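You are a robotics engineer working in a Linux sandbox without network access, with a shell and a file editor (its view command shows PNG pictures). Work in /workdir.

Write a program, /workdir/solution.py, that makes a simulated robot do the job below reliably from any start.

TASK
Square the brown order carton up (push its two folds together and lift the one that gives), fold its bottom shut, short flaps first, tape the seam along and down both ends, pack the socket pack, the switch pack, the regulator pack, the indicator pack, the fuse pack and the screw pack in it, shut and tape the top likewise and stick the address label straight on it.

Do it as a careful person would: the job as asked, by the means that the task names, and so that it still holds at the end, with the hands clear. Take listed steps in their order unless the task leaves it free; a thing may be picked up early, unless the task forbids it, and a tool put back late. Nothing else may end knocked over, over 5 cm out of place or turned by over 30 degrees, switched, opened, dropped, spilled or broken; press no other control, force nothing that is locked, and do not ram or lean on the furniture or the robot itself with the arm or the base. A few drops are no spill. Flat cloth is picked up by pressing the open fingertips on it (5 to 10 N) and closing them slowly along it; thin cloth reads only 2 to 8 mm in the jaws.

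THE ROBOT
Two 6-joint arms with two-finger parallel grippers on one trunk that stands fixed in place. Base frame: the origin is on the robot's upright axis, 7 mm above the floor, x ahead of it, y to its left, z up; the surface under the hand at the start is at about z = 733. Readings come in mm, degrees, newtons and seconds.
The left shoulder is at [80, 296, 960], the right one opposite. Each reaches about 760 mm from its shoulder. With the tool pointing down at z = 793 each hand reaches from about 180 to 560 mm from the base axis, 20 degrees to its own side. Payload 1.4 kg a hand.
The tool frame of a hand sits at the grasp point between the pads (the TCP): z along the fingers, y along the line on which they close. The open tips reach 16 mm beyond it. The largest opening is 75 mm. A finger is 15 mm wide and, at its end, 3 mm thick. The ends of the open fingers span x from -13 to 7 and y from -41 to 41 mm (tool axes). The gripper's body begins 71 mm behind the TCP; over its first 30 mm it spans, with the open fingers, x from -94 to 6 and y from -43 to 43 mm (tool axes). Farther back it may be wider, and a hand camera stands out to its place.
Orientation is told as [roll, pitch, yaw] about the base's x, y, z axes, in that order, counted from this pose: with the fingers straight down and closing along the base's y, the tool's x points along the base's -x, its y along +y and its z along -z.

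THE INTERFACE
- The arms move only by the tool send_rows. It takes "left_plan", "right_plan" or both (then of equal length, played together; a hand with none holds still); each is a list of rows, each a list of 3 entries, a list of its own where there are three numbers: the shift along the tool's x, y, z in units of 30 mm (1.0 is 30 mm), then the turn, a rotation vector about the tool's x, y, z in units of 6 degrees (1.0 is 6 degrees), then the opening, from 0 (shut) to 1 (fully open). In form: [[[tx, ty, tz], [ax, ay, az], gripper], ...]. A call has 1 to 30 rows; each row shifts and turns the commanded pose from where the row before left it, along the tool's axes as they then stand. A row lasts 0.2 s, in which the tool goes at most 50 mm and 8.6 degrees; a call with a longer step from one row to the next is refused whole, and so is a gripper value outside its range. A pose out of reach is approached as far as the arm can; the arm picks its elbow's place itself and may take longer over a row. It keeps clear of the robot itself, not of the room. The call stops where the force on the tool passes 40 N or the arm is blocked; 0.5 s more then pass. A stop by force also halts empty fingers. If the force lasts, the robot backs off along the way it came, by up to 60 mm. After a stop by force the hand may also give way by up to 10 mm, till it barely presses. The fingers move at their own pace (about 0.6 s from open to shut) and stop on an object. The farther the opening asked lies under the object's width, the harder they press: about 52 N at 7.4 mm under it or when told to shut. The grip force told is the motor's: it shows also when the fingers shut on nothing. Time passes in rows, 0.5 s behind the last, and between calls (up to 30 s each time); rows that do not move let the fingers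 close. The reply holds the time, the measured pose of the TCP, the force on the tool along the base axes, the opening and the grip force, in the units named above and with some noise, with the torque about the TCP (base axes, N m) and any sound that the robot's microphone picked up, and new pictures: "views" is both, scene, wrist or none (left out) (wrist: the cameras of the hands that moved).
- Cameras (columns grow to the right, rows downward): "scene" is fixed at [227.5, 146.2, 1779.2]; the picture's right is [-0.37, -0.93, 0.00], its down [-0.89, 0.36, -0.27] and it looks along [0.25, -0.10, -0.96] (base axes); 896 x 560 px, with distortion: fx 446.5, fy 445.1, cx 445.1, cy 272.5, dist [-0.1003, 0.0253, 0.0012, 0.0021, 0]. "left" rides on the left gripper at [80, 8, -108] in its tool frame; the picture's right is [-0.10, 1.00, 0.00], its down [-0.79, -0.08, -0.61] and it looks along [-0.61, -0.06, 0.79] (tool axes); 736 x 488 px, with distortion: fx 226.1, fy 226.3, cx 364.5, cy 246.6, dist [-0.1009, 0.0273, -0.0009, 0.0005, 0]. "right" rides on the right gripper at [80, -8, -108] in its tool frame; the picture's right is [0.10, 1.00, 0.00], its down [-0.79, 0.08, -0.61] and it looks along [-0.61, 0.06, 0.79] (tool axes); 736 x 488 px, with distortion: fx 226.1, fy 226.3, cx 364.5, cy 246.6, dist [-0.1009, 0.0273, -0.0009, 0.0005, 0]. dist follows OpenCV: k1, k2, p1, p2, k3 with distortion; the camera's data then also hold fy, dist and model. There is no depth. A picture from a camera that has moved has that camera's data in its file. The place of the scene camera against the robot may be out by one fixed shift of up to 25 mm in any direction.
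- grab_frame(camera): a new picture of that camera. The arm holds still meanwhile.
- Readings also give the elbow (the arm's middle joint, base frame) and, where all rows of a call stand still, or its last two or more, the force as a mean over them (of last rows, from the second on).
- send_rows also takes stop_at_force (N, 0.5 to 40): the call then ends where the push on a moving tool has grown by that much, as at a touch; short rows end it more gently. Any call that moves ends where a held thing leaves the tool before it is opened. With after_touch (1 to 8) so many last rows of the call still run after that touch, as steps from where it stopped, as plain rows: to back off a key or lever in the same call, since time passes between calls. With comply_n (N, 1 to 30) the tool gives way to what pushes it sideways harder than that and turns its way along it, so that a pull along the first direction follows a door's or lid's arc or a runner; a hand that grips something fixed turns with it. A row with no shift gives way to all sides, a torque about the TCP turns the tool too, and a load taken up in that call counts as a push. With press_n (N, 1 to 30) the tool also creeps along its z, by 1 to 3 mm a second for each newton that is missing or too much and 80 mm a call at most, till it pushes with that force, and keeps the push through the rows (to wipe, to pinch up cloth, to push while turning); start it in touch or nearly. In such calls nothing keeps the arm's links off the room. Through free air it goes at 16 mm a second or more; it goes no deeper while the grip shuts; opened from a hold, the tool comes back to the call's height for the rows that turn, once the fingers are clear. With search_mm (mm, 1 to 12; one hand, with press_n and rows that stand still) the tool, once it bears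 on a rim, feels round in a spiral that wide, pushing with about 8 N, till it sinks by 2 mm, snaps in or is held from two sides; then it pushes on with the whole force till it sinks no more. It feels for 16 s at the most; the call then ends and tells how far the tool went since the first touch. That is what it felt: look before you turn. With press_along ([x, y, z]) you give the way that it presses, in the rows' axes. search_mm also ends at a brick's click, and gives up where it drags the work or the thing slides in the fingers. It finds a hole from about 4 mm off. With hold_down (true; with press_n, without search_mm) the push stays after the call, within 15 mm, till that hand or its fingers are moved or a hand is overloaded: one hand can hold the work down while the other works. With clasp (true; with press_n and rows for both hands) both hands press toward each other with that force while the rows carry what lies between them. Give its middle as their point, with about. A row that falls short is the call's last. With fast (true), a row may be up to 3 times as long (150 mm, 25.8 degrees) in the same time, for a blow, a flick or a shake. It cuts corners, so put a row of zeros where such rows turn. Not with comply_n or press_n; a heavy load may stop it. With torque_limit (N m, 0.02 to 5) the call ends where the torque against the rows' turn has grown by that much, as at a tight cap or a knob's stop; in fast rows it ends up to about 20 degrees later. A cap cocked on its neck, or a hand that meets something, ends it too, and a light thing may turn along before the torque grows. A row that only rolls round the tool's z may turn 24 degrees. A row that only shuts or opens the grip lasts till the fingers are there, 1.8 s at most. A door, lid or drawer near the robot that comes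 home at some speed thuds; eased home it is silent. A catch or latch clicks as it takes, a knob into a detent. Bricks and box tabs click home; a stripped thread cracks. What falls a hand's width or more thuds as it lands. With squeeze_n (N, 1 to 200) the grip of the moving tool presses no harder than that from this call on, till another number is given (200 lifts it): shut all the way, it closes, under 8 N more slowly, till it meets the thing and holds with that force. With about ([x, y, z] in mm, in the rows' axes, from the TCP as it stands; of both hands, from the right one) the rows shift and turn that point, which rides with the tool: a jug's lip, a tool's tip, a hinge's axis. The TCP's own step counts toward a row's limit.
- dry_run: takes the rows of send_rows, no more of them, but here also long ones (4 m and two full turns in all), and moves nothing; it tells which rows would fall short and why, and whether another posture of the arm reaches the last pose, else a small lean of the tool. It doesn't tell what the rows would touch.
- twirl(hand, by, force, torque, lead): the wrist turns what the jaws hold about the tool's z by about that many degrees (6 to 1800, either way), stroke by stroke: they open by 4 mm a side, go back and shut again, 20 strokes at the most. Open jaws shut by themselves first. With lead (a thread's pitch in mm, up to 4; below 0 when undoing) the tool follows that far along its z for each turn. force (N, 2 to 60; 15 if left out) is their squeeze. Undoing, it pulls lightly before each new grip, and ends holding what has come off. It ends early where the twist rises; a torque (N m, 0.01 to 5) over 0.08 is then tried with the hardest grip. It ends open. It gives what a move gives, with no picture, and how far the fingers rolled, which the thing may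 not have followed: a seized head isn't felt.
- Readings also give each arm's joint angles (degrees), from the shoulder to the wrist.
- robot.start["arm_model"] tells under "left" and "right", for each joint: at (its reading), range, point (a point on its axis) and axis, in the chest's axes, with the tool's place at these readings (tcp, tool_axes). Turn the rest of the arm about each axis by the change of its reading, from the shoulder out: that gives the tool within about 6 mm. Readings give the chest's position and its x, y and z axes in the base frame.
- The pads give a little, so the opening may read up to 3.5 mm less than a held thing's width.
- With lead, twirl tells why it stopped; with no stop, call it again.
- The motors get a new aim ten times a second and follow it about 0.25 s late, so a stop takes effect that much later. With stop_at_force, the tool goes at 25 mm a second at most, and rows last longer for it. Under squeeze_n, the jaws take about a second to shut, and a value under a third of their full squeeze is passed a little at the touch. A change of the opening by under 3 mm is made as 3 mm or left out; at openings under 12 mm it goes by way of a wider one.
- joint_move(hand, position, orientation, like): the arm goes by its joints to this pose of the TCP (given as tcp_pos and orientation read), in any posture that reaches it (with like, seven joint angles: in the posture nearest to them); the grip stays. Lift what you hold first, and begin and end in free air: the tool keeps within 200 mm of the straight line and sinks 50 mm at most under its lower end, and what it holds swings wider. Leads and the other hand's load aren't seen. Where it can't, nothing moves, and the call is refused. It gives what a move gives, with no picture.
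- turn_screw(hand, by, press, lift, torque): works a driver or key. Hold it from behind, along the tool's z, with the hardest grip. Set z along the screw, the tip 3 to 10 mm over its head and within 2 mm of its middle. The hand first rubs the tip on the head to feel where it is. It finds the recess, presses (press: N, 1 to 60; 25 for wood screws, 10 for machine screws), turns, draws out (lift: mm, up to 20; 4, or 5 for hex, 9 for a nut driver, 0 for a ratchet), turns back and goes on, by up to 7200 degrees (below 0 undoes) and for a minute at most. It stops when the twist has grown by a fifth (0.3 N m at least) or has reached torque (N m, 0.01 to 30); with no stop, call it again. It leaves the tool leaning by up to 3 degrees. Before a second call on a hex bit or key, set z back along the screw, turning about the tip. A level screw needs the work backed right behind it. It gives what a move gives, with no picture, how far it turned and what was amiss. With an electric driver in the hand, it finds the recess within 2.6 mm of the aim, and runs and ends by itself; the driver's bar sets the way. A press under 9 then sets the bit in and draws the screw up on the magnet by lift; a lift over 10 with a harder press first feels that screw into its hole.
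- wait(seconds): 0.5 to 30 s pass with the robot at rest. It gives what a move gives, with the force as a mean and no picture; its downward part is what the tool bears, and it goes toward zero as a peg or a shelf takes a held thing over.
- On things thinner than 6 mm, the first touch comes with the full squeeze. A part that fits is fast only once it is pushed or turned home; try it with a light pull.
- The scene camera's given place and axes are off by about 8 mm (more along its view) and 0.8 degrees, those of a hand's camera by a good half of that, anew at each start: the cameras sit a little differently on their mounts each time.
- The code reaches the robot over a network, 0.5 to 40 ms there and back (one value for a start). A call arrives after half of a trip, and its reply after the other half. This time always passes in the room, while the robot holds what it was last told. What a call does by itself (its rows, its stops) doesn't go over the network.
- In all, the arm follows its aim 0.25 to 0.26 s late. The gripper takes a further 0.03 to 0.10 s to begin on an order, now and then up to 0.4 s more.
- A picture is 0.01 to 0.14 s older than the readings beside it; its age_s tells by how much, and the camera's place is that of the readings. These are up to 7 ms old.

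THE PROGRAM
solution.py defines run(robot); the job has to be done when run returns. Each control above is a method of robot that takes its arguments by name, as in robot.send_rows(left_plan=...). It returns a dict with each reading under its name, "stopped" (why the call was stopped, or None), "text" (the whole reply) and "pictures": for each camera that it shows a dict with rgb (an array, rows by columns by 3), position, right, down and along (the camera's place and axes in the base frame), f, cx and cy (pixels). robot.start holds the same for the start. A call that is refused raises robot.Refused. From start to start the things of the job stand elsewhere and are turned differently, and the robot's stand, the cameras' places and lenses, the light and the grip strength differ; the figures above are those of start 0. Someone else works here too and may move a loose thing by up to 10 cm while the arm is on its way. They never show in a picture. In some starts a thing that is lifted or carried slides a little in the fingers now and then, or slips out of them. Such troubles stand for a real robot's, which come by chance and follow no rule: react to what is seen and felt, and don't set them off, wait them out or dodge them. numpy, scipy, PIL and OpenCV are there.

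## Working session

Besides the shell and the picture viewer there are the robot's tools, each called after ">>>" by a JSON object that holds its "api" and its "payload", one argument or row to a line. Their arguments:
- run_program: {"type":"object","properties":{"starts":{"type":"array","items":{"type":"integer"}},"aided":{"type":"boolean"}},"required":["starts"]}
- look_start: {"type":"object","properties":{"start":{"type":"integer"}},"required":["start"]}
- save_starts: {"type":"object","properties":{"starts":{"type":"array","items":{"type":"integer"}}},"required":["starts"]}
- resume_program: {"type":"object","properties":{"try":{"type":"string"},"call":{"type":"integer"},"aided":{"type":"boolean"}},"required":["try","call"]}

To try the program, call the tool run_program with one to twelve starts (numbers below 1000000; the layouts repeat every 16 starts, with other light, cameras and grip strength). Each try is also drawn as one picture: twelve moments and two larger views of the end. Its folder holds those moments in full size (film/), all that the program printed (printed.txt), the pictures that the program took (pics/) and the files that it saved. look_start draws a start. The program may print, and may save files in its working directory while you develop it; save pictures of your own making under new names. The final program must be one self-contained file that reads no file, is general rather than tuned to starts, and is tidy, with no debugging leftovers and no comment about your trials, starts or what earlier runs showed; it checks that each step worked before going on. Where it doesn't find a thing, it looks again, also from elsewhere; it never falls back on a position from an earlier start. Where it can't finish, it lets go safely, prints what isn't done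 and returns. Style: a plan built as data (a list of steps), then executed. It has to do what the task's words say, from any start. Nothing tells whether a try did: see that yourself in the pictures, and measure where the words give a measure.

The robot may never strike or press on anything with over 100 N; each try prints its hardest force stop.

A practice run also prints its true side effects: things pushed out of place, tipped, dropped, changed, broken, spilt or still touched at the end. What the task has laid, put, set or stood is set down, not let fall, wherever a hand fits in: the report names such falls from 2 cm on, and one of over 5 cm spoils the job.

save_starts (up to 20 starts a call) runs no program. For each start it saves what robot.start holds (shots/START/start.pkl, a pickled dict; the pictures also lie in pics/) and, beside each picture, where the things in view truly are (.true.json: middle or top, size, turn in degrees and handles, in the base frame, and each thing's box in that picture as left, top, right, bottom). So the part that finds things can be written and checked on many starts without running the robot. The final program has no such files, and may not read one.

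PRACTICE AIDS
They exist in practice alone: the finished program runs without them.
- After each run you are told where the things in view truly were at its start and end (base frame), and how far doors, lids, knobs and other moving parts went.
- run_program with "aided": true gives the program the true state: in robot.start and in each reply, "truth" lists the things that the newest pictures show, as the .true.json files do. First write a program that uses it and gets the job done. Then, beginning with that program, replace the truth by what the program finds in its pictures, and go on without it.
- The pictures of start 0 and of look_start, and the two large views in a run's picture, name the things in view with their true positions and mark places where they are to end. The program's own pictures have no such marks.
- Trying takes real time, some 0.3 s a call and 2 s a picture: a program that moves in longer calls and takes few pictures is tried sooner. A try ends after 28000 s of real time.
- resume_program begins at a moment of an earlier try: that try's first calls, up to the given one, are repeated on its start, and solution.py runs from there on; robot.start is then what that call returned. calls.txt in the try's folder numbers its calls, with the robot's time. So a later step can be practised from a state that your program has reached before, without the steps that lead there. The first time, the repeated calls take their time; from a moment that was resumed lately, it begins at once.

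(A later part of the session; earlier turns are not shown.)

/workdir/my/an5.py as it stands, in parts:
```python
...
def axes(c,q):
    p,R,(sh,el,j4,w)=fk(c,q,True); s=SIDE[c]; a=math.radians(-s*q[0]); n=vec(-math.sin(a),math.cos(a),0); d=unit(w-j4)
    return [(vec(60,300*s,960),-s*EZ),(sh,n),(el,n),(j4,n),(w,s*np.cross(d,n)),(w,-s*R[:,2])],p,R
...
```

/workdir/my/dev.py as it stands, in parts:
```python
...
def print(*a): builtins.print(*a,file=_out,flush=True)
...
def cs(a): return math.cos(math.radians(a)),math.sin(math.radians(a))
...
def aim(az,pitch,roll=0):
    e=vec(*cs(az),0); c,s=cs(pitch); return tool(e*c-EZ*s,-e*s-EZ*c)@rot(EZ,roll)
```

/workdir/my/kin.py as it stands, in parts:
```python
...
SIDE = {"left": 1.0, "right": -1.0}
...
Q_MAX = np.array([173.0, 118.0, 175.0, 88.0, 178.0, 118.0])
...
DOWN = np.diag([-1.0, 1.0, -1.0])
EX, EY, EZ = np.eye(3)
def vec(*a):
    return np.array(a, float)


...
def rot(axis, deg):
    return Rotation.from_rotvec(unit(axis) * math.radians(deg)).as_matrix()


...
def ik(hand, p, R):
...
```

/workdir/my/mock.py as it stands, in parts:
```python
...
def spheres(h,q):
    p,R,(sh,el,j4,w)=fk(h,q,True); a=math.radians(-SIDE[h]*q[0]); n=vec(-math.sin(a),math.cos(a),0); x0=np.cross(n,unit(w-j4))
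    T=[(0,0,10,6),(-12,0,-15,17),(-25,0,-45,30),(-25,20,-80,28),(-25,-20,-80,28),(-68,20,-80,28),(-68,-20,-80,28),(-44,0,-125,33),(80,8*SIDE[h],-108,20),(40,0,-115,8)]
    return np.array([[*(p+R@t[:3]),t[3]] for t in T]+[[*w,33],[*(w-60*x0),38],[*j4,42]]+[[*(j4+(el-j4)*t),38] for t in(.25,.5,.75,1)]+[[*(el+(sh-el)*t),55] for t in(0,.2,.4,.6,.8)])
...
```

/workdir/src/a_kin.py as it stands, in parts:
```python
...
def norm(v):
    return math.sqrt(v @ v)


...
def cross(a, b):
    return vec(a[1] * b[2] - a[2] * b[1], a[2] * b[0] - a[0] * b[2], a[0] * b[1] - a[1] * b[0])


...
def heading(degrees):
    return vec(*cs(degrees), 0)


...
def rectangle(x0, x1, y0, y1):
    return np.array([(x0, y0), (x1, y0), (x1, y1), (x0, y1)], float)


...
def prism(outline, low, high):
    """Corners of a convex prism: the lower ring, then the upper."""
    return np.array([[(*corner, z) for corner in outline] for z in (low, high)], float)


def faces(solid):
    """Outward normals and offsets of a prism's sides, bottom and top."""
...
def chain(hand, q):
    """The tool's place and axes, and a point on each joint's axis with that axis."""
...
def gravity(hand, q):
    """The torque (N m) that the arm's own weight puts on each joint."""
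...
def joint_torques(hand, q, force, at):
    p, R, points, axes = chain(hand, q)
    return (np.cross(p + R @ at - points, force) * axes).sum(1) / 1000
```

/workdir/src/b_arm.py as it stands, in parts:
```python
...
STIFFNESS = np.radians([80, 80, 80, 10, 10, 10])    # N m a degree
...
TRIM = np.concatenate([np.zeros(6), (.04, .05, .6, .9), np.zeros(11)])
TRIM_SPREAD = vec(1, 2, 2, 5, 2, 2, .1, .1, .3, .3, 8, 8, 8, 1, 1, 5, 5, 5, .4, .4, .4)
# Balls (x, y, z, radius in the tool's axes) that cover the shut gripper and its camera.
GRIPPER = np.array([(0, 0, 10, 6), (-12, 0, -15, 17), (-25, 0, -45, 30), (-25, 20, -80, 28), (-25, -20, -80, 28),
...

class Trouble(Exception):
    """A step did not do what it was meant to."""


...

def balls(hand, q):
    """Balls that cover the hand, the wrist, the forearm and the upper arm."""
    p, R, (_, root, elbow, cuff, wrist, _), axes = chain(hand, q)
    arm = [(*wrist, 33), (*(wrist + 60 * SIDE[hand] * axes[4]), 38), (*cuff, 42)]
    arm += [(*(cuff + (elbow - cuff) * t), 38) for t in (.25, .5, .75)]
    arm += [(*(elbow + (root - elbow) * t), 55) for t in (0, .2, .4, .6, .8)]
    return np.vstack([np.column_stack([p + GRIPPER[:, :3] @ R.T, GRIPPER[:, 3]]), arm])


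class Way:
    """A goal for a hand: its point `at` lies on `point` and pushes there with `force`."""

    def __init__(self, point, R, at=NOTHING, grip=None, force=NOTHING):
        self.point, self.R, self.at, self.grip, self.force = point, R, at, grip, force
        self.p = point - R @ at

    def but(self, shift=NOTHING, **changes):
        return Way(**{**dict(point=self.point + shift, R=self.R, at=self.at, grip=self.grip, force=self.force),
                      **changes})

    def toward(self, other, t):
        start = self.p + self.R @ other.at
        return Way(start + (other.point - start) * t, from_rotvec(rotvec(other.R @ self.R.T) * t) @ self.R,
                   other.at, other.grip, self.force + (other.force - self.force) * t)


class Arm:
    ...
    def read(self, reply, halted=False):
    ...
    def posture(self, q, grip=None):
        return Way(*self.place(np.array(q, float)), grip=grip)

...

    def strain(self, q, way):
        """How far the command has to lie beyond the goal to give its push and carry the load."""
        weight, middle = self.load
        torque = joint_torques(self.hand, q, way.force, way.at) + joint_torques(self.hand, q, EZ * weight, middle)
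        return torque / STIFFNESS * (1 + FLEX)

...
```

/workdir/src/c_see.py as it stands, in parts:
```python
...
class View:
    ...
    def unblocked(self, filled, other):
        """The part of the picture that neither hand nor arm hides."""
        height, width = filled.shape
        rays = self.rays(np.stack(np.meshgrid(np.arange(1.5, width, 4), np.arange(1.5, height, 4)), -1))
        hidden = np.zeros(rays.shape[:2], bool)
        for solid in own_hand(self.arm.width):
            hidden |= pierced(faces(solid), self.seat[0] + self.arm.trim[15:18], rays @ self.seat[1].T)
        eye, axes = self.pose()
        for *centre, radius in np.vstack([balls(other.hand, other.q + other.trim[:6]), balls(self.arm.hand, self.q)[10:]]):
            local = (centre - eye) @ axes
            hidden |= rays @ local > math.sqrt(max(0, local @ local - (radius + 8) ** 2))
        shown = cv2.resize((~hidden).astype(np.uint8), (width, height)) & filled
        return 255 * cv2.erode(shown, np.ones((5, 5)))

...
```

View /workdir/my/m.png

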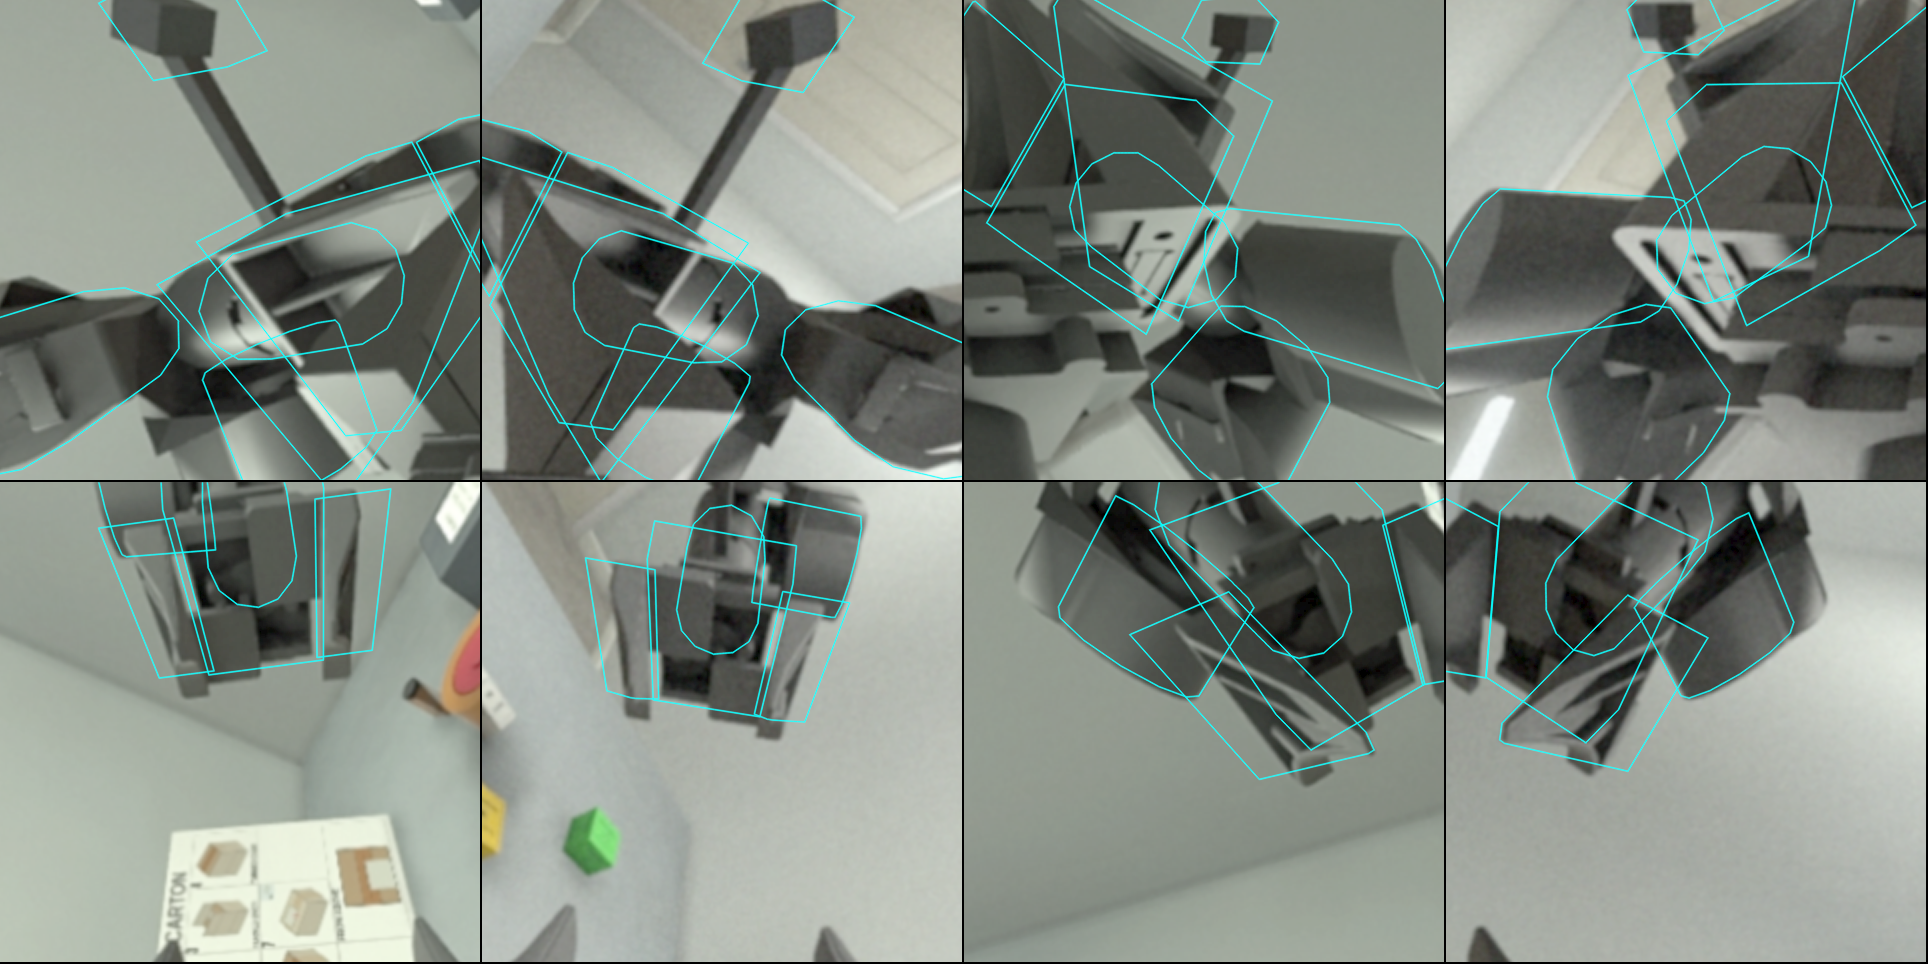

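```bash
cd /workdir/src; python3 - <<'E'
s=open('b_arm.py').read()
a=s.index("# Balls (x"); b=s.index("class Trouble")
s=s[:a]+'''# Balls (x, y, z, radius in the tool's axes) that fill a finger, and the gripper's body with its camera.
FINGER = np.array([(0, 1, 11, 4), (-8, 4, -10, 9), (-8, 14, -50, 14), (-42, 14, -45, 14), (-78, 14, -62, 14)])
PALM = np.array([(x, y, -84, 19) for x in (-12, -44, -76) for y in (-25, 25)]
                + [(-44, 0, -125, 30), (82, 0, -112, 20), (40, 0, -108, 8)])
WRIST_BALL = 2 * len(FINGER) + len(PALM)


'''+s[b:]
a=s.index("def balls("); b=s.index("class Way")
s=s[:a]+'''def balls(hand, q, width=0):
    """Balls that fill the fingers, the gripper's body, the wrist, the forearm and the upper arm."""
    p, R, (_, root, elbow, cuff, wrist, _), axes = chain(hand, q)
    finger = FINGER + (0, width / 2, 0, 0)
    local = np.vstack([finger, finger * (1, -1, 1, 1), PALM])
    arm = [(*wrist, 31), (*(wrist + 62 * SIDE[hand] * axes[4]), 34), (*cuff, 42)]
    arm += [(*(cuff + (elbow - cuff) * t), 38) for t in (.25, .5, .75)]
    arm += [(*(elbow + (root - elbow) * t), 55) for t in (0, .2, .4, .6, .8)]
    return np.vstack([np.column_stack([p + local[:, :3] @ R.T, local[:, 3]]), arm])


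def apart(a, b):
    """The least gap between two sets of balls."""
    return (np.linalg.norm(a[:, None, :3] - b[:, :3], axis=-1) - a[:, 3:] - b[:, 3]).min()


def room(spheres, solids):
    """The least gap between some balls and some convex solids."""
    return min(((spheres[:, :3] @ normals.T - offsets).max(1) - spheres[:, 3]).min() for normals, offsets in solids)


def slack(q):
    """How far the joints are from their limits."""
    return min((q - Q_LOW).min(), (Q_MAX - q).min())


'''+s[b:]
open('b_arm.py','w').write(s)
s=open('c_see.py').read()
s=s.replace("        for *centre, radius in np.vstack([balls(other.hand, other.q + other.trim[:6]), balls(self.arm.hand, self.q)[10:]]):","        for *centre, radius in (*other.balls(other.posture(other.q)), *self.arm.balls(self.arm.goal)[WRIST_BALL:]):").replace("(radius + 8)","(radius + 10)")
open('c_see.py','w').write(s)
s=open('b_arm.py').read()
s=s.replace("    def strain(self","""    def balls(self, way):
        return balls(self.hand, ik(self.hand, way.p, way.R), self.width if way.grip is None else way.grip)

    def strain(self""")
open('b_arm.py','w').write(s)
E
cd ../my; cat > an24.py <<'E'
from off import *
BODY=faces(prism(rectangle(-100,125,-405,405),600,870))
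def Q(h,w,load=0):
    q=ik(h,w.p,w.R); q=q-vec(0,*TRIM[6:10],0)*gravity(h,q); return q,q+(joint_torques(h,q,w.force,w.at)+joint_torques(h,q,EZ*load,vec(78,-15,20)))/STIFFNESS*1.1
def sl(h,w,load=0):
    return min(min(((q-Q_LOW)*(1,1,.4,1,1,1)).min(),(Q_MAX-q).min()) for q in Q(h,w,load))
B=lambda h,w,g=0:balls(h,ik(h,w.p,w.R),g)
GB=np.array([(-45,0,0,18),(-10,0,0,18),(108,5,0,35),(148,5,0,35),(108,45,0,35),(148,45,0,35),(190,-15,-15,18),(234,-32,-15,16),(234,-32,15,16)],float)
def tape(O,yaw,top,tilt=15,gx=35):
    V,U=heading(yaw),heading(yaw+90); Rg=rot(EY,-tilt)@rot(EZ,180)@DOWN; AT=Rg.T@vec(233-gx,-33,5)
    def GW(u,z,t,fu=0,fz=0):
        X=-EZ*cs(t)[0]-U*cs(t)[1]; G=np.array([X,cross(-V,X),-V]).T; w=Way(O+u*U+(top+z)*EZ,G@Rg,AT,None,fu*U+fz*EZ)
        return w,np.vstack([B('right',w,20),np.column_stack([w.point+(GB[:,:3]-(233,-33,0))@G.T,GB[:,3]])])
    first=[GW(*k) for k in((-145,-45,12),(-126,-45,12,4.5),(-126,-10,12,4.5),(-118,19,12),(-96,13,12,0,-5),(-24,13,15,0,-5))]
    second=[GW(*k) for k in((-24,13,15,0,-5),(10,13,24,0,-5),(40,13,32,0,-5),(75,13,42,0,-5),(104,13,50,0,-5),(132,15,56),(126,-10,56,-4.5),(126,-48,56,-4.5),(130,-48,40),(150,-40,40))]
    return first,second
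if __name__=='__main__':
  R=[]
  for x0,y0,yaw in itertools.product((410,430,450,470),(-80,-55,-30,0,30,60),(25,32,39,46,53,60)):
    row=[]
    for top in(185,113):
        O=vec(x0,y0,741); V,U=heading(yaw),heading(yaw+90); f,s=tape(O,yaw,top)
        js=min(sl('right',w,4.5) for w,_ in f+s); FB,SB=np.vstack([b for _,b in f]),np.vstack([b for _,b in s])
        bd=min(room(np.delete(b,range(25,30),0),[BODY]) for _,b in f+s); tb=(FB[:,2]-FB[:,3]).min()-741
        h=Way(O+20*U+(top+2)*EZ,aim(yaw-90,37),PAD,None,-14*EZ); hb=B('left',h,49)
        best=max((min(sl('left',w),apart(B('left',w),SB)/2),u,az,p,r) for u in(0,40,70) for az in(-125,-110,-95,-80) for p,r in((30,0),(45,0),(35,90),(35,-90)) for w in[Way(O+u*U+60*V+(top+2)*EZ,aim(az,p,r),PAD,None,-12*EZ)])
        row.append(vec(js,bd,tb,sl('left',h),apart(hb,FB),*best))
    R.append((min(min(r[0],r[3],r[5],r[1]/3) for r in row),x0,y0,yaw,*[r.round().astype(int) for r in row]))
  for y in(-80,-55,-30,0,30,60):
    for r in sorted([r for r in R if r[2]==y],key=lambda r:-r[0])[:4]: print(round(r[0]),*r[1:])
E
python3 an24.py
```

```text
16 470 -80 60 [ 20  98 123  30  27  16   0 -80  35 -90] [ 22  52  51  33  27  16   0 -80  35 -90]
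15 470 -80 53 [ 23  98 123  30  27  15  70 -95  35 -90] [ 28  53  51  34  27  15  70 -95  35 -90]
15 450 -80 53 [ 25  98 123  32  27  15  70 -95  35 -90] [ 29  46  51  35  27  15  70 -95  35 -90]
15 450 -80 60 [ 23  98 123  31  27  16   0 -80  35 -90] [ 22  44  51  35  27  16   0 -80  35 -90]
16 470 -55 60 [ 20  98 123  32  27  16   0 -80  35 -90] [ 24  52  51  35  27  16   0 -80  35 -90]
15 470 -55 53 [ 23  98 123  33  27  15  70 -95  35 -90] [ 30  53  51  36  27  15  70 -95  35 -90]
15 450 -55 53 [ 25  98 123  34  27  15  70 -95  35 -90] [ 32  46  51  37  27  15  70 -95  35 -90]
15 450 -55 60 [ 23  98 123  34  27  16   0 -80  35 -90] [ 25  44  51  37  27  16   0 -80  35 -90]
16 470 -30 60 [ 20  98 123  34  27  16   0 -80  35 -90] [ 26  52  51  37  27  16   0 -80  35 -90]
15 450 -30 60 [ 22  98 123  36  27  16   0 -80  35 -90] [ 28  44  51  39  27  16   0 -80  35 -90]
12 450 -30 53 [ 25  98 123  36  27  12  70 -95  30   0] [ 31  46  51  39  27  13  70 -95  30   0]
11 470 -30 53 [ 23  98 123  34  27  11  70 -95  30   0] [ 29  53  51  37  27  13  70 -95  30   0]
16 470 0 60 [ 19  98 123  36  27  16   0 -80  35 -90] [ 26  52  51  39  27  16   0 -80  35 -90]
15 450 0 60 [ 21  98 123  38  27  16   0 -80  35 -90] [ 28  44  51  41  27  16   0 -80  35 -90]
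9 450 0 53 [ 24  98 123  38  27   9  70 -80  30   0] [ 30  46  51  41  27   9  70 -80  30   0]
9 470 0 53 [ 22  98 123  36  27   9  70 -80  30   0] [ 28  53  51  39  27  10  40 -80  30   0]
11 470 30 60 [ 17  98 123  38  27  11  70 -80  30   0] [ 25  52  51  41  27  12  70 -80  35 -90]
11 450 30 60 [ 20  98 123  39  27  11  70 -80  30   0] [ 27  44  51  42  27  11  70 -80  30   0]
9 410 30 60 [ 25  74 123  42  27  11  70 -80  30   0] [ 31  26  51  34  27  11  70 -95  35 -90]
9 430 30 60 [ 22  90 123  41  27  11  70 -80  30   0] [ 29  26  51  38  27  11  70 -80  30   0]
4 470 60 60 [ 16  98 123  39  27   4  70 -80  30   0] [ 23  52  51  42  27   5  70 -80  30   0]
1 450 60 60 [ 19  98 123  41  27   2  70 -80  30   0] [ 26  44  51  38  27   1  70 -80  30   0]
-1 410 60 60 [  23   74  123   39   27    2   70 -110   35  -90] [ 30  26  51  30  27  -1  70 -95  35 -90]
-2 430 60 60 [ 21  90 123  42  27   0  70 -80  30   0] [ 28  26  51  34  27  -2  70 -80  30   0]
```

```bash
cd /workdir; ls; ls src my; wc -l src/*; cat src/a_kin.py src/b_arm.py
```

```text
my
pics
runs
shots
solution.py
src
start0
my:
all16.png
an1.py
an10.py
an11.py
an12.py
an13.py
an14.py
an15.py
an16.py
an17.py
an18.py
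an19.py
an2.py
an20.py
an21.py
an22.py
an23.py
an24.py
an3.py
an4.py
an5.py
an6.py
an6b.py
an7.py
an8.py
an9.py
board.png
bot0.py
bot1.py
cal0.py
cam.py
core.py
dev.py
e0.py
e1.py
e10.py
e11.py
e12.py
e13.py
e14.py
e15.py
e16.py
e17.py
e18.py
e19.py
e2.py
e20.py
e21.py
e22.py
e23.py
e24.py
e25.py
e26.py
e27.py
e28.py
e29.py
e3.py
e30.py
e31.py
e32.py
e4.py
e5.py
e6.py
e7.py
e8.py
e9.py
kin.py
last.sh
lay.py
m.png
m10.pkl
m2.pkl
m2.png
m5.pkl
mk.py
mock.py
mont.py
o10.txt
o2.txt
o5.txt
off.py
old
ortho16.png
t1.py
t2.py
t3.py
t4.py
t5.py
t6.py
t7.py
tp.py

src:
a_kin.py
b_arm.py
c_see.py
d_world.py
  190 src/a_kin.py
  207 src/b_arm.py
  255 src/c_see.py
  187 src/d_world.py
  839 total
import itertools
import math

import cv2
import numpy as np

HANDS = ("left", "right")
SIDE = {"left": 1.0, "right": -1.0}
EX, EY, EZ = np.eye(3)
NOTHING = np.zeros(3)
DOWN = np.diag([-1.0, 1.0, -1.0])


# ---------------------------------------------------------------- geometry

def vec(*values):
    return np.array(values, float)


def norm(v):
    return math.sqrt(v @ v)


def unit(v):
    return v / max(norm(v), 1e-9)


def cross(a, b):
    return vec(a[1] * b[2] - a[2] * b[1], a[2] * b[0] - a[0] * b[2], a[0] * b[1] - a[1] * b[0])


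def cs(degrees):
    return math.cos(math.radians(degrees)), math.sin(math.radians(degrees))


def heading(degrees):
    return vec(*cs(degrees), 0)


def bearing(v):
    return math.degrees(math.atan2(v[1], v[0]))


def wrap(degrees, period=360):
    return (degrees + period / 2) % period - period / 2


def from_rotvec(v):
    return cv2.Rodrigues(np.radians(v))[0]


def rotvec(R):
    return np.degrees(cv2.Rodrigues(R)[0].ravel())


def rot(axis, degrees):
    return from_rotvec(unit(axis) * degrees)


def angle(R, S):
    return norm(rotvec(R @ S.T))


def from_rpy(rpy):
    return rot(EZ, rpy[2]) @ rot(EY, rpy[1]) @ rot(EX, rpy[0]) @ DOWN


def tool(z, x):
    """Tool axes with the fingers along z and the camera on the side of x."""
    z = unit(z)
    y = unit(cross(z, x))
    return np.array([cross(y, z), y, z]).T


def aim(azimuth, pitch, roll=0):
    """Tool axes with the fingers pitched below a compass direction, camera underneath."""
    e, (c, s) = heading(azimuth), cs(pitch)
    return tool(e * c - EZ * s, -e * s - EZ * c) @ rot(EZ, roll)


def rectangle(x0, x1, y0, y1):
    return np.array([(x0, y0), (x1, y0), (x1, y1), (x0, y1)], float)


def disc(x, y, radius, sides=20):
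    return np.array([vec(x, y) + radius * vec(*cs(360 * i / sides)) for i in range(sides)])


def prism(outline, low, high):
    """Corners of a convex prism: the lower ring, then the upper."""
    return np.array([[(*corner, z) for corner in outline] for z in (low, high)], float)


def faces(solid):
    """Outward normals and offsets of a prism's sides, bottom and top."""
    low, high = solid
    sides = np.cross(np.roll(low, -1, 0) - low, high - low)
    end = cross(low[1] - low[0], low[2] - low[1])
    normals, points = np.vstack([sides, end, end]), np.vstack([low, low[0], high[0]])
    outward = np.sign(((points - solid.mean((0, 1))) * normals).sum(1))
    normals = normals * (outward / np.linalg.norm(normals, axis=1))[:, None]
    return normals, (normals * points).sum(1)


def pierced(planes, origin, rays):
    """Which rays from the origin meet a convex solid."""
    normals, offsets = planes
    rate = rays @ normals.T
    reach = (offsets - normals @ origin) / np.where(abs(rate) < 1e-9, 1e-9, rate)
    return np.where(rate < -1e-9, reach, 0).max(-1) < np.where(rate > -1e-9, reach, np.inf).min(-1)


def solve(residuals, x, spread, noise, rounds=3, centre=None):
    """Robust Gauss-Newton fit, each parameter tied to its centre with the given spread."""
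    x = np.array(x, float)
    centre = x.copy() if centre is None else centre
    for _ in range(rounds):
        r = residuals(x) / noise
        J = np.array([residuals(x + step) / noise - r for step in np.diag(spread) * 1e-3]) * 1e3
        weighted = J / (1 + r * r)
        x -= spread * np.linalg.solve(weighted @ J.T + np.eye(len(x)), weighted @ r + (x - centre) / spread)
    return x, residuals(x)


# ---------------------------------------------------------------- the arm's build

Q_LOW = vec(-148, -88, 22, -88, 4, -118)
Q_MAX = vec(173, 118, 175, 88, 178, 118)
UPPER, FORE, FORE_BEND, WRIST, HAND, CRANK = 264.0, 252.24, 13.76, 74.0, 166.3, 44.0
TIP = vec(0, 0, 15)
PAD = vec(5, 0, 15)


def shoulder(hand):
    return vec(60, 300 * SIDE[hand], 960)


def chain(hand, q):
    """The tool's place and axes, and a point on each joint's axis with that axis."""
    s = SIDE[hand]
    out, across = heading(-s * q[0]), heading(90 - s * q[0])
    upper, fore, link = (out * cs(t)[1] + EZ * cs(t)[0] for t in (q[1], q[1] + q[2] - FORE_BEND, q[1] + q[2] + q[3]))
    root = shoulder(hand) + 20 * out
    elbow = root + UPPER * upper
    cuff = elbow + FORE * fore
    wrist = cuff + WRIST * link
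    z, hinge = link * cs(q[4])[1] - s * across * cs(q[4])[0], cross(across, link)
    x = hinge * cs(q[5])[0] - s * cross(z, hinge) * cs(q[5])[1]
    return (wrist + HAND * z + CRANK * x, np.array([x, cross(z, x), z]).T,
            np.array([shoulder(hand), root, elbow, cuff, wrist, wrist]),
            np.array([-s * EZ, across, across, across, -s * hinge, -s * z]))


def fk(hand, q):
    return chain(hand, q)[:2]


def ik(hand, p, R):
    """Joint angles for a tool pose; beyond reach the elbow angle goes on falling."""
    s, x, z = SIDE[hand], R[:, 0], R[:, 2]
    wrist = p - HAND * z - CRANK * x - shoulder(hand)
    azimuth = bearing(wrist)
    out, across = heading(azimuth), heading(azimuth + 90)
    tilt = bearing((z[2], z @ out))
    c, n = cs(tilt)
    hinge = out * c - EZ * n
    u, v = wrist @ out - 20 - WRIST * n, wrist[2] - WRIST * c
    length = math.hypot(u, v)
    bend = math.degrees(math.acos(max(-1, min(1, (length ** 2 - UPPER ** 2 - FORE ** 2) / (2 * UPPER * FORE)))))
    lift = bearing((v, u)) - bearing((UPPER + FORE * cs(bend)[0], FORE * cs(bend)[1]))
    return vec(-s * azimuth, lift, bend + FORE_BEND - max(0, length - UPPER - FORE),
               wrap(tilt - lift - bend - FORE_BEND),
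               90 + s * math.degrees(math.asin(max(-1, min(1, z @ across)))),
               -s * bearing((x @ hinge, x @ cross(z, hinge))))


def gravity(hand, q):
    """The torque (N m) that the arm's own weight puts on each joint."""
    _, R, (_, root, elbow, cuff, wrist, _), axes = chain(hand, q)
    weight, moment, torque = 1.1, 62.5 * R[:, 2], np.zeros(6)
    for joint, mass, span in ((4, 0, NOTHING), (3, .47, wrist - cuff), (2, .98, cuff - elbow), (1, 1.47, elbow - root)):
        moment = moment + (weight + mass / 2) * span
        weight += mass
        torque[joint] = 9.81e-3 * cross(EZ, moment) @ axes[joint]
    return torque


def joint_torques(hand, q, force, at):
    p, R, points, axes = chain(hand, q)
    return (np.cross(p + R @ at - points, force) * axes).sum(1) / 1000


# ---------------------------------------------------------------- soft-arm control

STIFFNESS = np.radians([80, 80, 80, 10, 10, 10])    # N m a degree
FRICTION = vec(.28, .62, .56, .5, .45, .4)          # degrees of lag that move a joint
FLEX = vec(.04, .04, .04, .1, .1, .1)               # share of the lag that no encoder sees
# Joint offsets, sag of joints 2 to 5, shift and tilt of the arm's foot, shift and turn of its camera.
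TRIM = np.concatenate([np.zeros(6), (.04, .05, .6, .9), np.zeros(11)])
TRIM_SPREAD = vec(1, 2, 2, 5, 2, 2, .1, .1, .3, .3, 8, 8, 8, 1, 1, 5, 5, 5, .4, .4, .4)
# Balls (x, y, z, radius in the tool's axes) that fill a finger, and the gripper's body with its camera.
FINGER = np.array([(0, 1, 11, 4), (-8, 4, -10, 9), (-8, 14, -50, 14), (-42, 14, -45, 14), (-78, 14, -62, 14)])
PALM = np.array([(x, y, -84, 19) for x in (-12, -44, -76) for y in (-25, 25)]
                + [(-44, 0, -125, 30), (82, 0, -112, 20), (40, 0, -108, 8)])
WRIST_BALL = 2 * len(FINGER) + len(PALM)


class Trouble(Exception):
    """A step did not do what it was meant to."""


class Stopped(Trouble):
    """The robot ended a move by itself."""


def balls(hand, q, width=0):
    """Balls that fill the fingers, the gripper's body, the wrist, the forearm and the upper arm."""
    p, R, (_, root, elbow, cuff, wrist, _), axes = chain(hand, q)
    finger = FINGER + (0, width / 2, 0, 0)
    local = np.vstack([finger, finger * (1, -1, 1, 1), PALM])
    arm = [(*wrist, 31), (*(wrist + 62 * SIDE[hand] * axes[4]), 34), (*cuff, 42)]
    arm += [(*(cuff + (elbow - cuff) * t), 38) for t in (.25, .5, .75)]
    arm += [(*(elbow + (root - elbow) * t), 55) for t in (0, .2, .4, .6, .8)]
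    return np.vstack([np.column_stack([p + local[:, :3] @ R.T, local[:, 3]]), arm])


def apart(a, b):
    """The least gap between two sets of balls."""
    return (np.linalg.norm(a[:, None, :3] - b[:, :3], axis=-1) - a[:, 3:] - b[:, 3]).min()


def room(spheres, solids):
    """The least gap between some balls and some convex solids."""
    return min(((spheres[:, :3] @ normals.T - offsets).max(1) - spheres[:, 3]).min() for normals, offsets in solids)


def slack(q):
    """How far the joints are from their limits."""
    return min((q - Q_LOW).min(), (Q_MAX - q).min())


class Way:
    """A goal for a hand: its point `at` lies on `point` and pushes there with `force`."""

    def __init__(self, point, R, at=NOTHING, grip=None, force=NOTHING):
        self.point, self.R, self.at, self.grip, self.force = point, R, at, grip, force
        self.p = point - R @ at

    def but(self, shift=NOTHING, **changes):
        return Way(**{**dict(point=self.point + shift, R=self.R, at=self.at, grip=self.grip, force=self.force),
                      **changes})

    def toward(self, other, t):
        start = self.p + self.R @ other.at
        return Way(start + (other.point - start) * t, from_rotvec(rotvec(other.R @ self.R.T) * t) @ self.R,
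                   other.at, other.grip, self.force + (other.force - self.force) * t)


class Arm:
    """Turns readings into true places, and true goals and pushes into commands."""

    def __init__(self, hand, reply):
        self.hand, self.trim, self.lead = hand, TRIM.copy(), np.zeros(6)
        self.load = 0, NOTHING
        self.read(reply, True)
        self.grip = min(75, self.width)

    def read(self, reply, halted=False):
        self.told = vec(*reply[self.hand + "_tcp_pos"]), from_rpy(reply[self.hand + "_orientation"])
        self.width = reply[self.hand + "_grip_width"]
        if halted:
            self.sent = self.told
        q = ik(self.hand, *self.told)
        self.lag = ik(self.hand, *self.sent) - q
        self.q = q - FLEX * self.lag
        if halted:
            self.rest()

    def rest(self):
        self.goal, self.q_goal = self.posture(self.q), self.q

    def place(self, q):
        trim, foot = self.trim, shoulder(self.hand)
        p, R = fk(self.hand, q + trim[:6] + vec(0, *trim[6:10], 0) * gravity(self.hand, q))
        lean = from_rotvec(vec(*trim[13:15], 0))
        return foot + trim[10:13] + lean @ (p - foot), lean @ R

    def joints(self, way):
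        trim, foot = self.trim, shoulder(self.hand)
        lean = from_rotvec(vec(*trim[13:15], 0))
        q = ik(self.hand, foot + lean.T @ (way.p - foot - trim[10:13]), lean.T @ way.R) - trim[:6]
        return q - vec(0, *trim[6:10], 0) * gravity(self.hand, q)

    def posture(self, q, grip=None):
        return Way(*self.place(np.array(q, float)), grip=grip)

    def point(self, at=None):
        p, R = self.place(self.q)
        return p + R @ (self.goal.at if at is None else at)

    def balls(self, way):
        return balls(self.hand, ik(self.hand, way.p, way.R), self.width if way.grip is None else way.grip)

    def strain(self, q, way):
        """How far the command has to lie beyond the goal to give its push and carry the load."""
        weight, middle = self.load
        torque = joint_torques(self.hand, q, way.force, way.at) + joint_torques(self.hand, q, EZ * weight, middle)
        return torque / STIFFNESS * (1 + FLEX)

    def aims(self, ways):
        aims = [ik(self.hand, *self.sent)]
        worst = (0,)  #DEV
        for way in ways:
            q = self.joints(way)
            self.lead = np.clip(self.lead + 3 * (q - self.q_goal), -FRICTION, FRICTION)
            self.q_goal, self.goal = q, way
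            wanted = q + self.strain(q, way) + self.lead
            aims.append(np.clip(wanted, Q_LOW, Q_MAX))
            worst = max(worst, (abs(aims[-1] - wanted).max(), tuple(wanted.round()), tuple(way.point.round())))  #DEV
        if worst[0] > .5: print('  !limit', self.hand, *map(np.array, worst[1:]))  #DEV
        return aims

    def stride(self, qa, qb):
        """The length of a step, as a share of the longest row."""
        (p, R), (r, S) = fk(self.hand, qa), fk(self.hand, qb)
        return max(norm(p - r) / 46, angle(R, S) / 8)

    def row(self, q, grip):
        (p0, R0), (p, R) = self.sent, fk(self.hand, q)
        self.sent = p, R
        self.grip = self.grip if grip is None else grip
        return [(R0.T @ (p - p0) / 30).tolist(), (rotvec(R0.T @ R) / 6).tolist(), float(np.clip(self.grip / 75, 0, 1))]

    def steps(self, a, b, speed, turn):
        strain = self.strain(self.joints(b), b) - self.strain(self.joints(a), a)
        far = max(norm(b.p - a.p), norm(b.point - a.p - a.R @ b.at))
        pushing = abs(strain / vec(1, 1, 1, 3, 3, 3)).max()
        return max(1, math.ceil(max(far / speed, angle(a.R, b.R) / turn) + pushing))

    def swing(self, goal, speed, turn):
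        qa, qb = self.joints(self.goal), self.joints(goal)
        ways = [self.posture(q) for q in np.linspace(qa, qb, 13)]
        pace = max(max(norm(a.p - b.p) / speed, angle(a.R, b.R) / turn) for a, b in zip(ways, ways[1:]))
        return [self.posture(q, goal.grip) for q in np.linspace(qa, qb, math.ceil(12 * pace) + 1)[1:-1]] + [goal]


class Rig:
    """Both arms together. Speeds are in millimetres and degrees a row."""

    def __init__(self, robot):
        self.robot, self.heard = robot, ""
        self.arm = {hand: Arm(hand, robot.start) for hand in HANDS}
        self.left, self.right = self.arm.values()

    def play(self, paths):
        count = max(map(len, paths.values()))
        paths = {hand: (path + path[-1:] * count)[:count] for hand, path in paths.items()}
        aims = {hand: self.arm[hand].aims(path) for hand, path in paths.items()}
        beats = []
        for i in range(count):
            stride = max(self.arm[hand].stride(q[i], q[i + 1]) for hand, q in aims.items())
            parts = 1 if stride < 1 else math.ceil(1.3 * stride)
            beats += [(i, (k + 1) / parts) for k in range(parts)]
        for first in range(0, len(beats), 30):
            reply = self.robot.send_rows(**{
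                hand + "_plan": [self.arm[hand].row(q[i] + (q[i + 1] - q[i]) * t, paths[hand][i].grip)
                                 for i, t in beats[first:first + 30]] for hand, q in aims.items()})
            self.take(reply)

    def take(self, reply):
        self.heard += reply["text"]
        for arm in self.arm.values():
            arm.read(reply, bool(reply["stopped"]))
        if reply["stopped"]:
            raise Stopped(reply["stopped"])

    def move(self, speed=30, turn=6, **routes):
        """Straight legs through each hand's ways; the hands keep in step."""
        routes = {hand: [self.arm[hand].goal] + (route if isinstance(route, list) else [route])
                  for hand, route in routes.items()}
        paths = {hand: [] for hand in routes}
        for i in range(1, max(map(len, routes.values()))):
            legs = {hand: (route + route[-1:] * i)[i - 1:i + 1] for hand, route in routes.items()}
            count = max(self.arm[hand].steps(a, b, speed, turn) for hand, (a, b) in legs.items())
            for hand, (a, b) in legs.items():
                paths[hand] += [a.toward(b, (k + 1) / count) for k in range(count)]
        self.play(paths)

    def swing(self, speed=36, turn=6.5, **goals):
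        """By the joints, for long ways through free air."""
        self.play({hand: self.arm[hand].swing(goal, speed, turn) for hand, goal in goals.items()})

    def jaws(self, rows=4, **grips):
        self.play({hand: [self.arm[hand].goal.but(grip=grip)] * rows for hand, grip in grips.items()})

    def wait(self, seconds):
        self.take(self.robot.wait(seconds=seconds))
```

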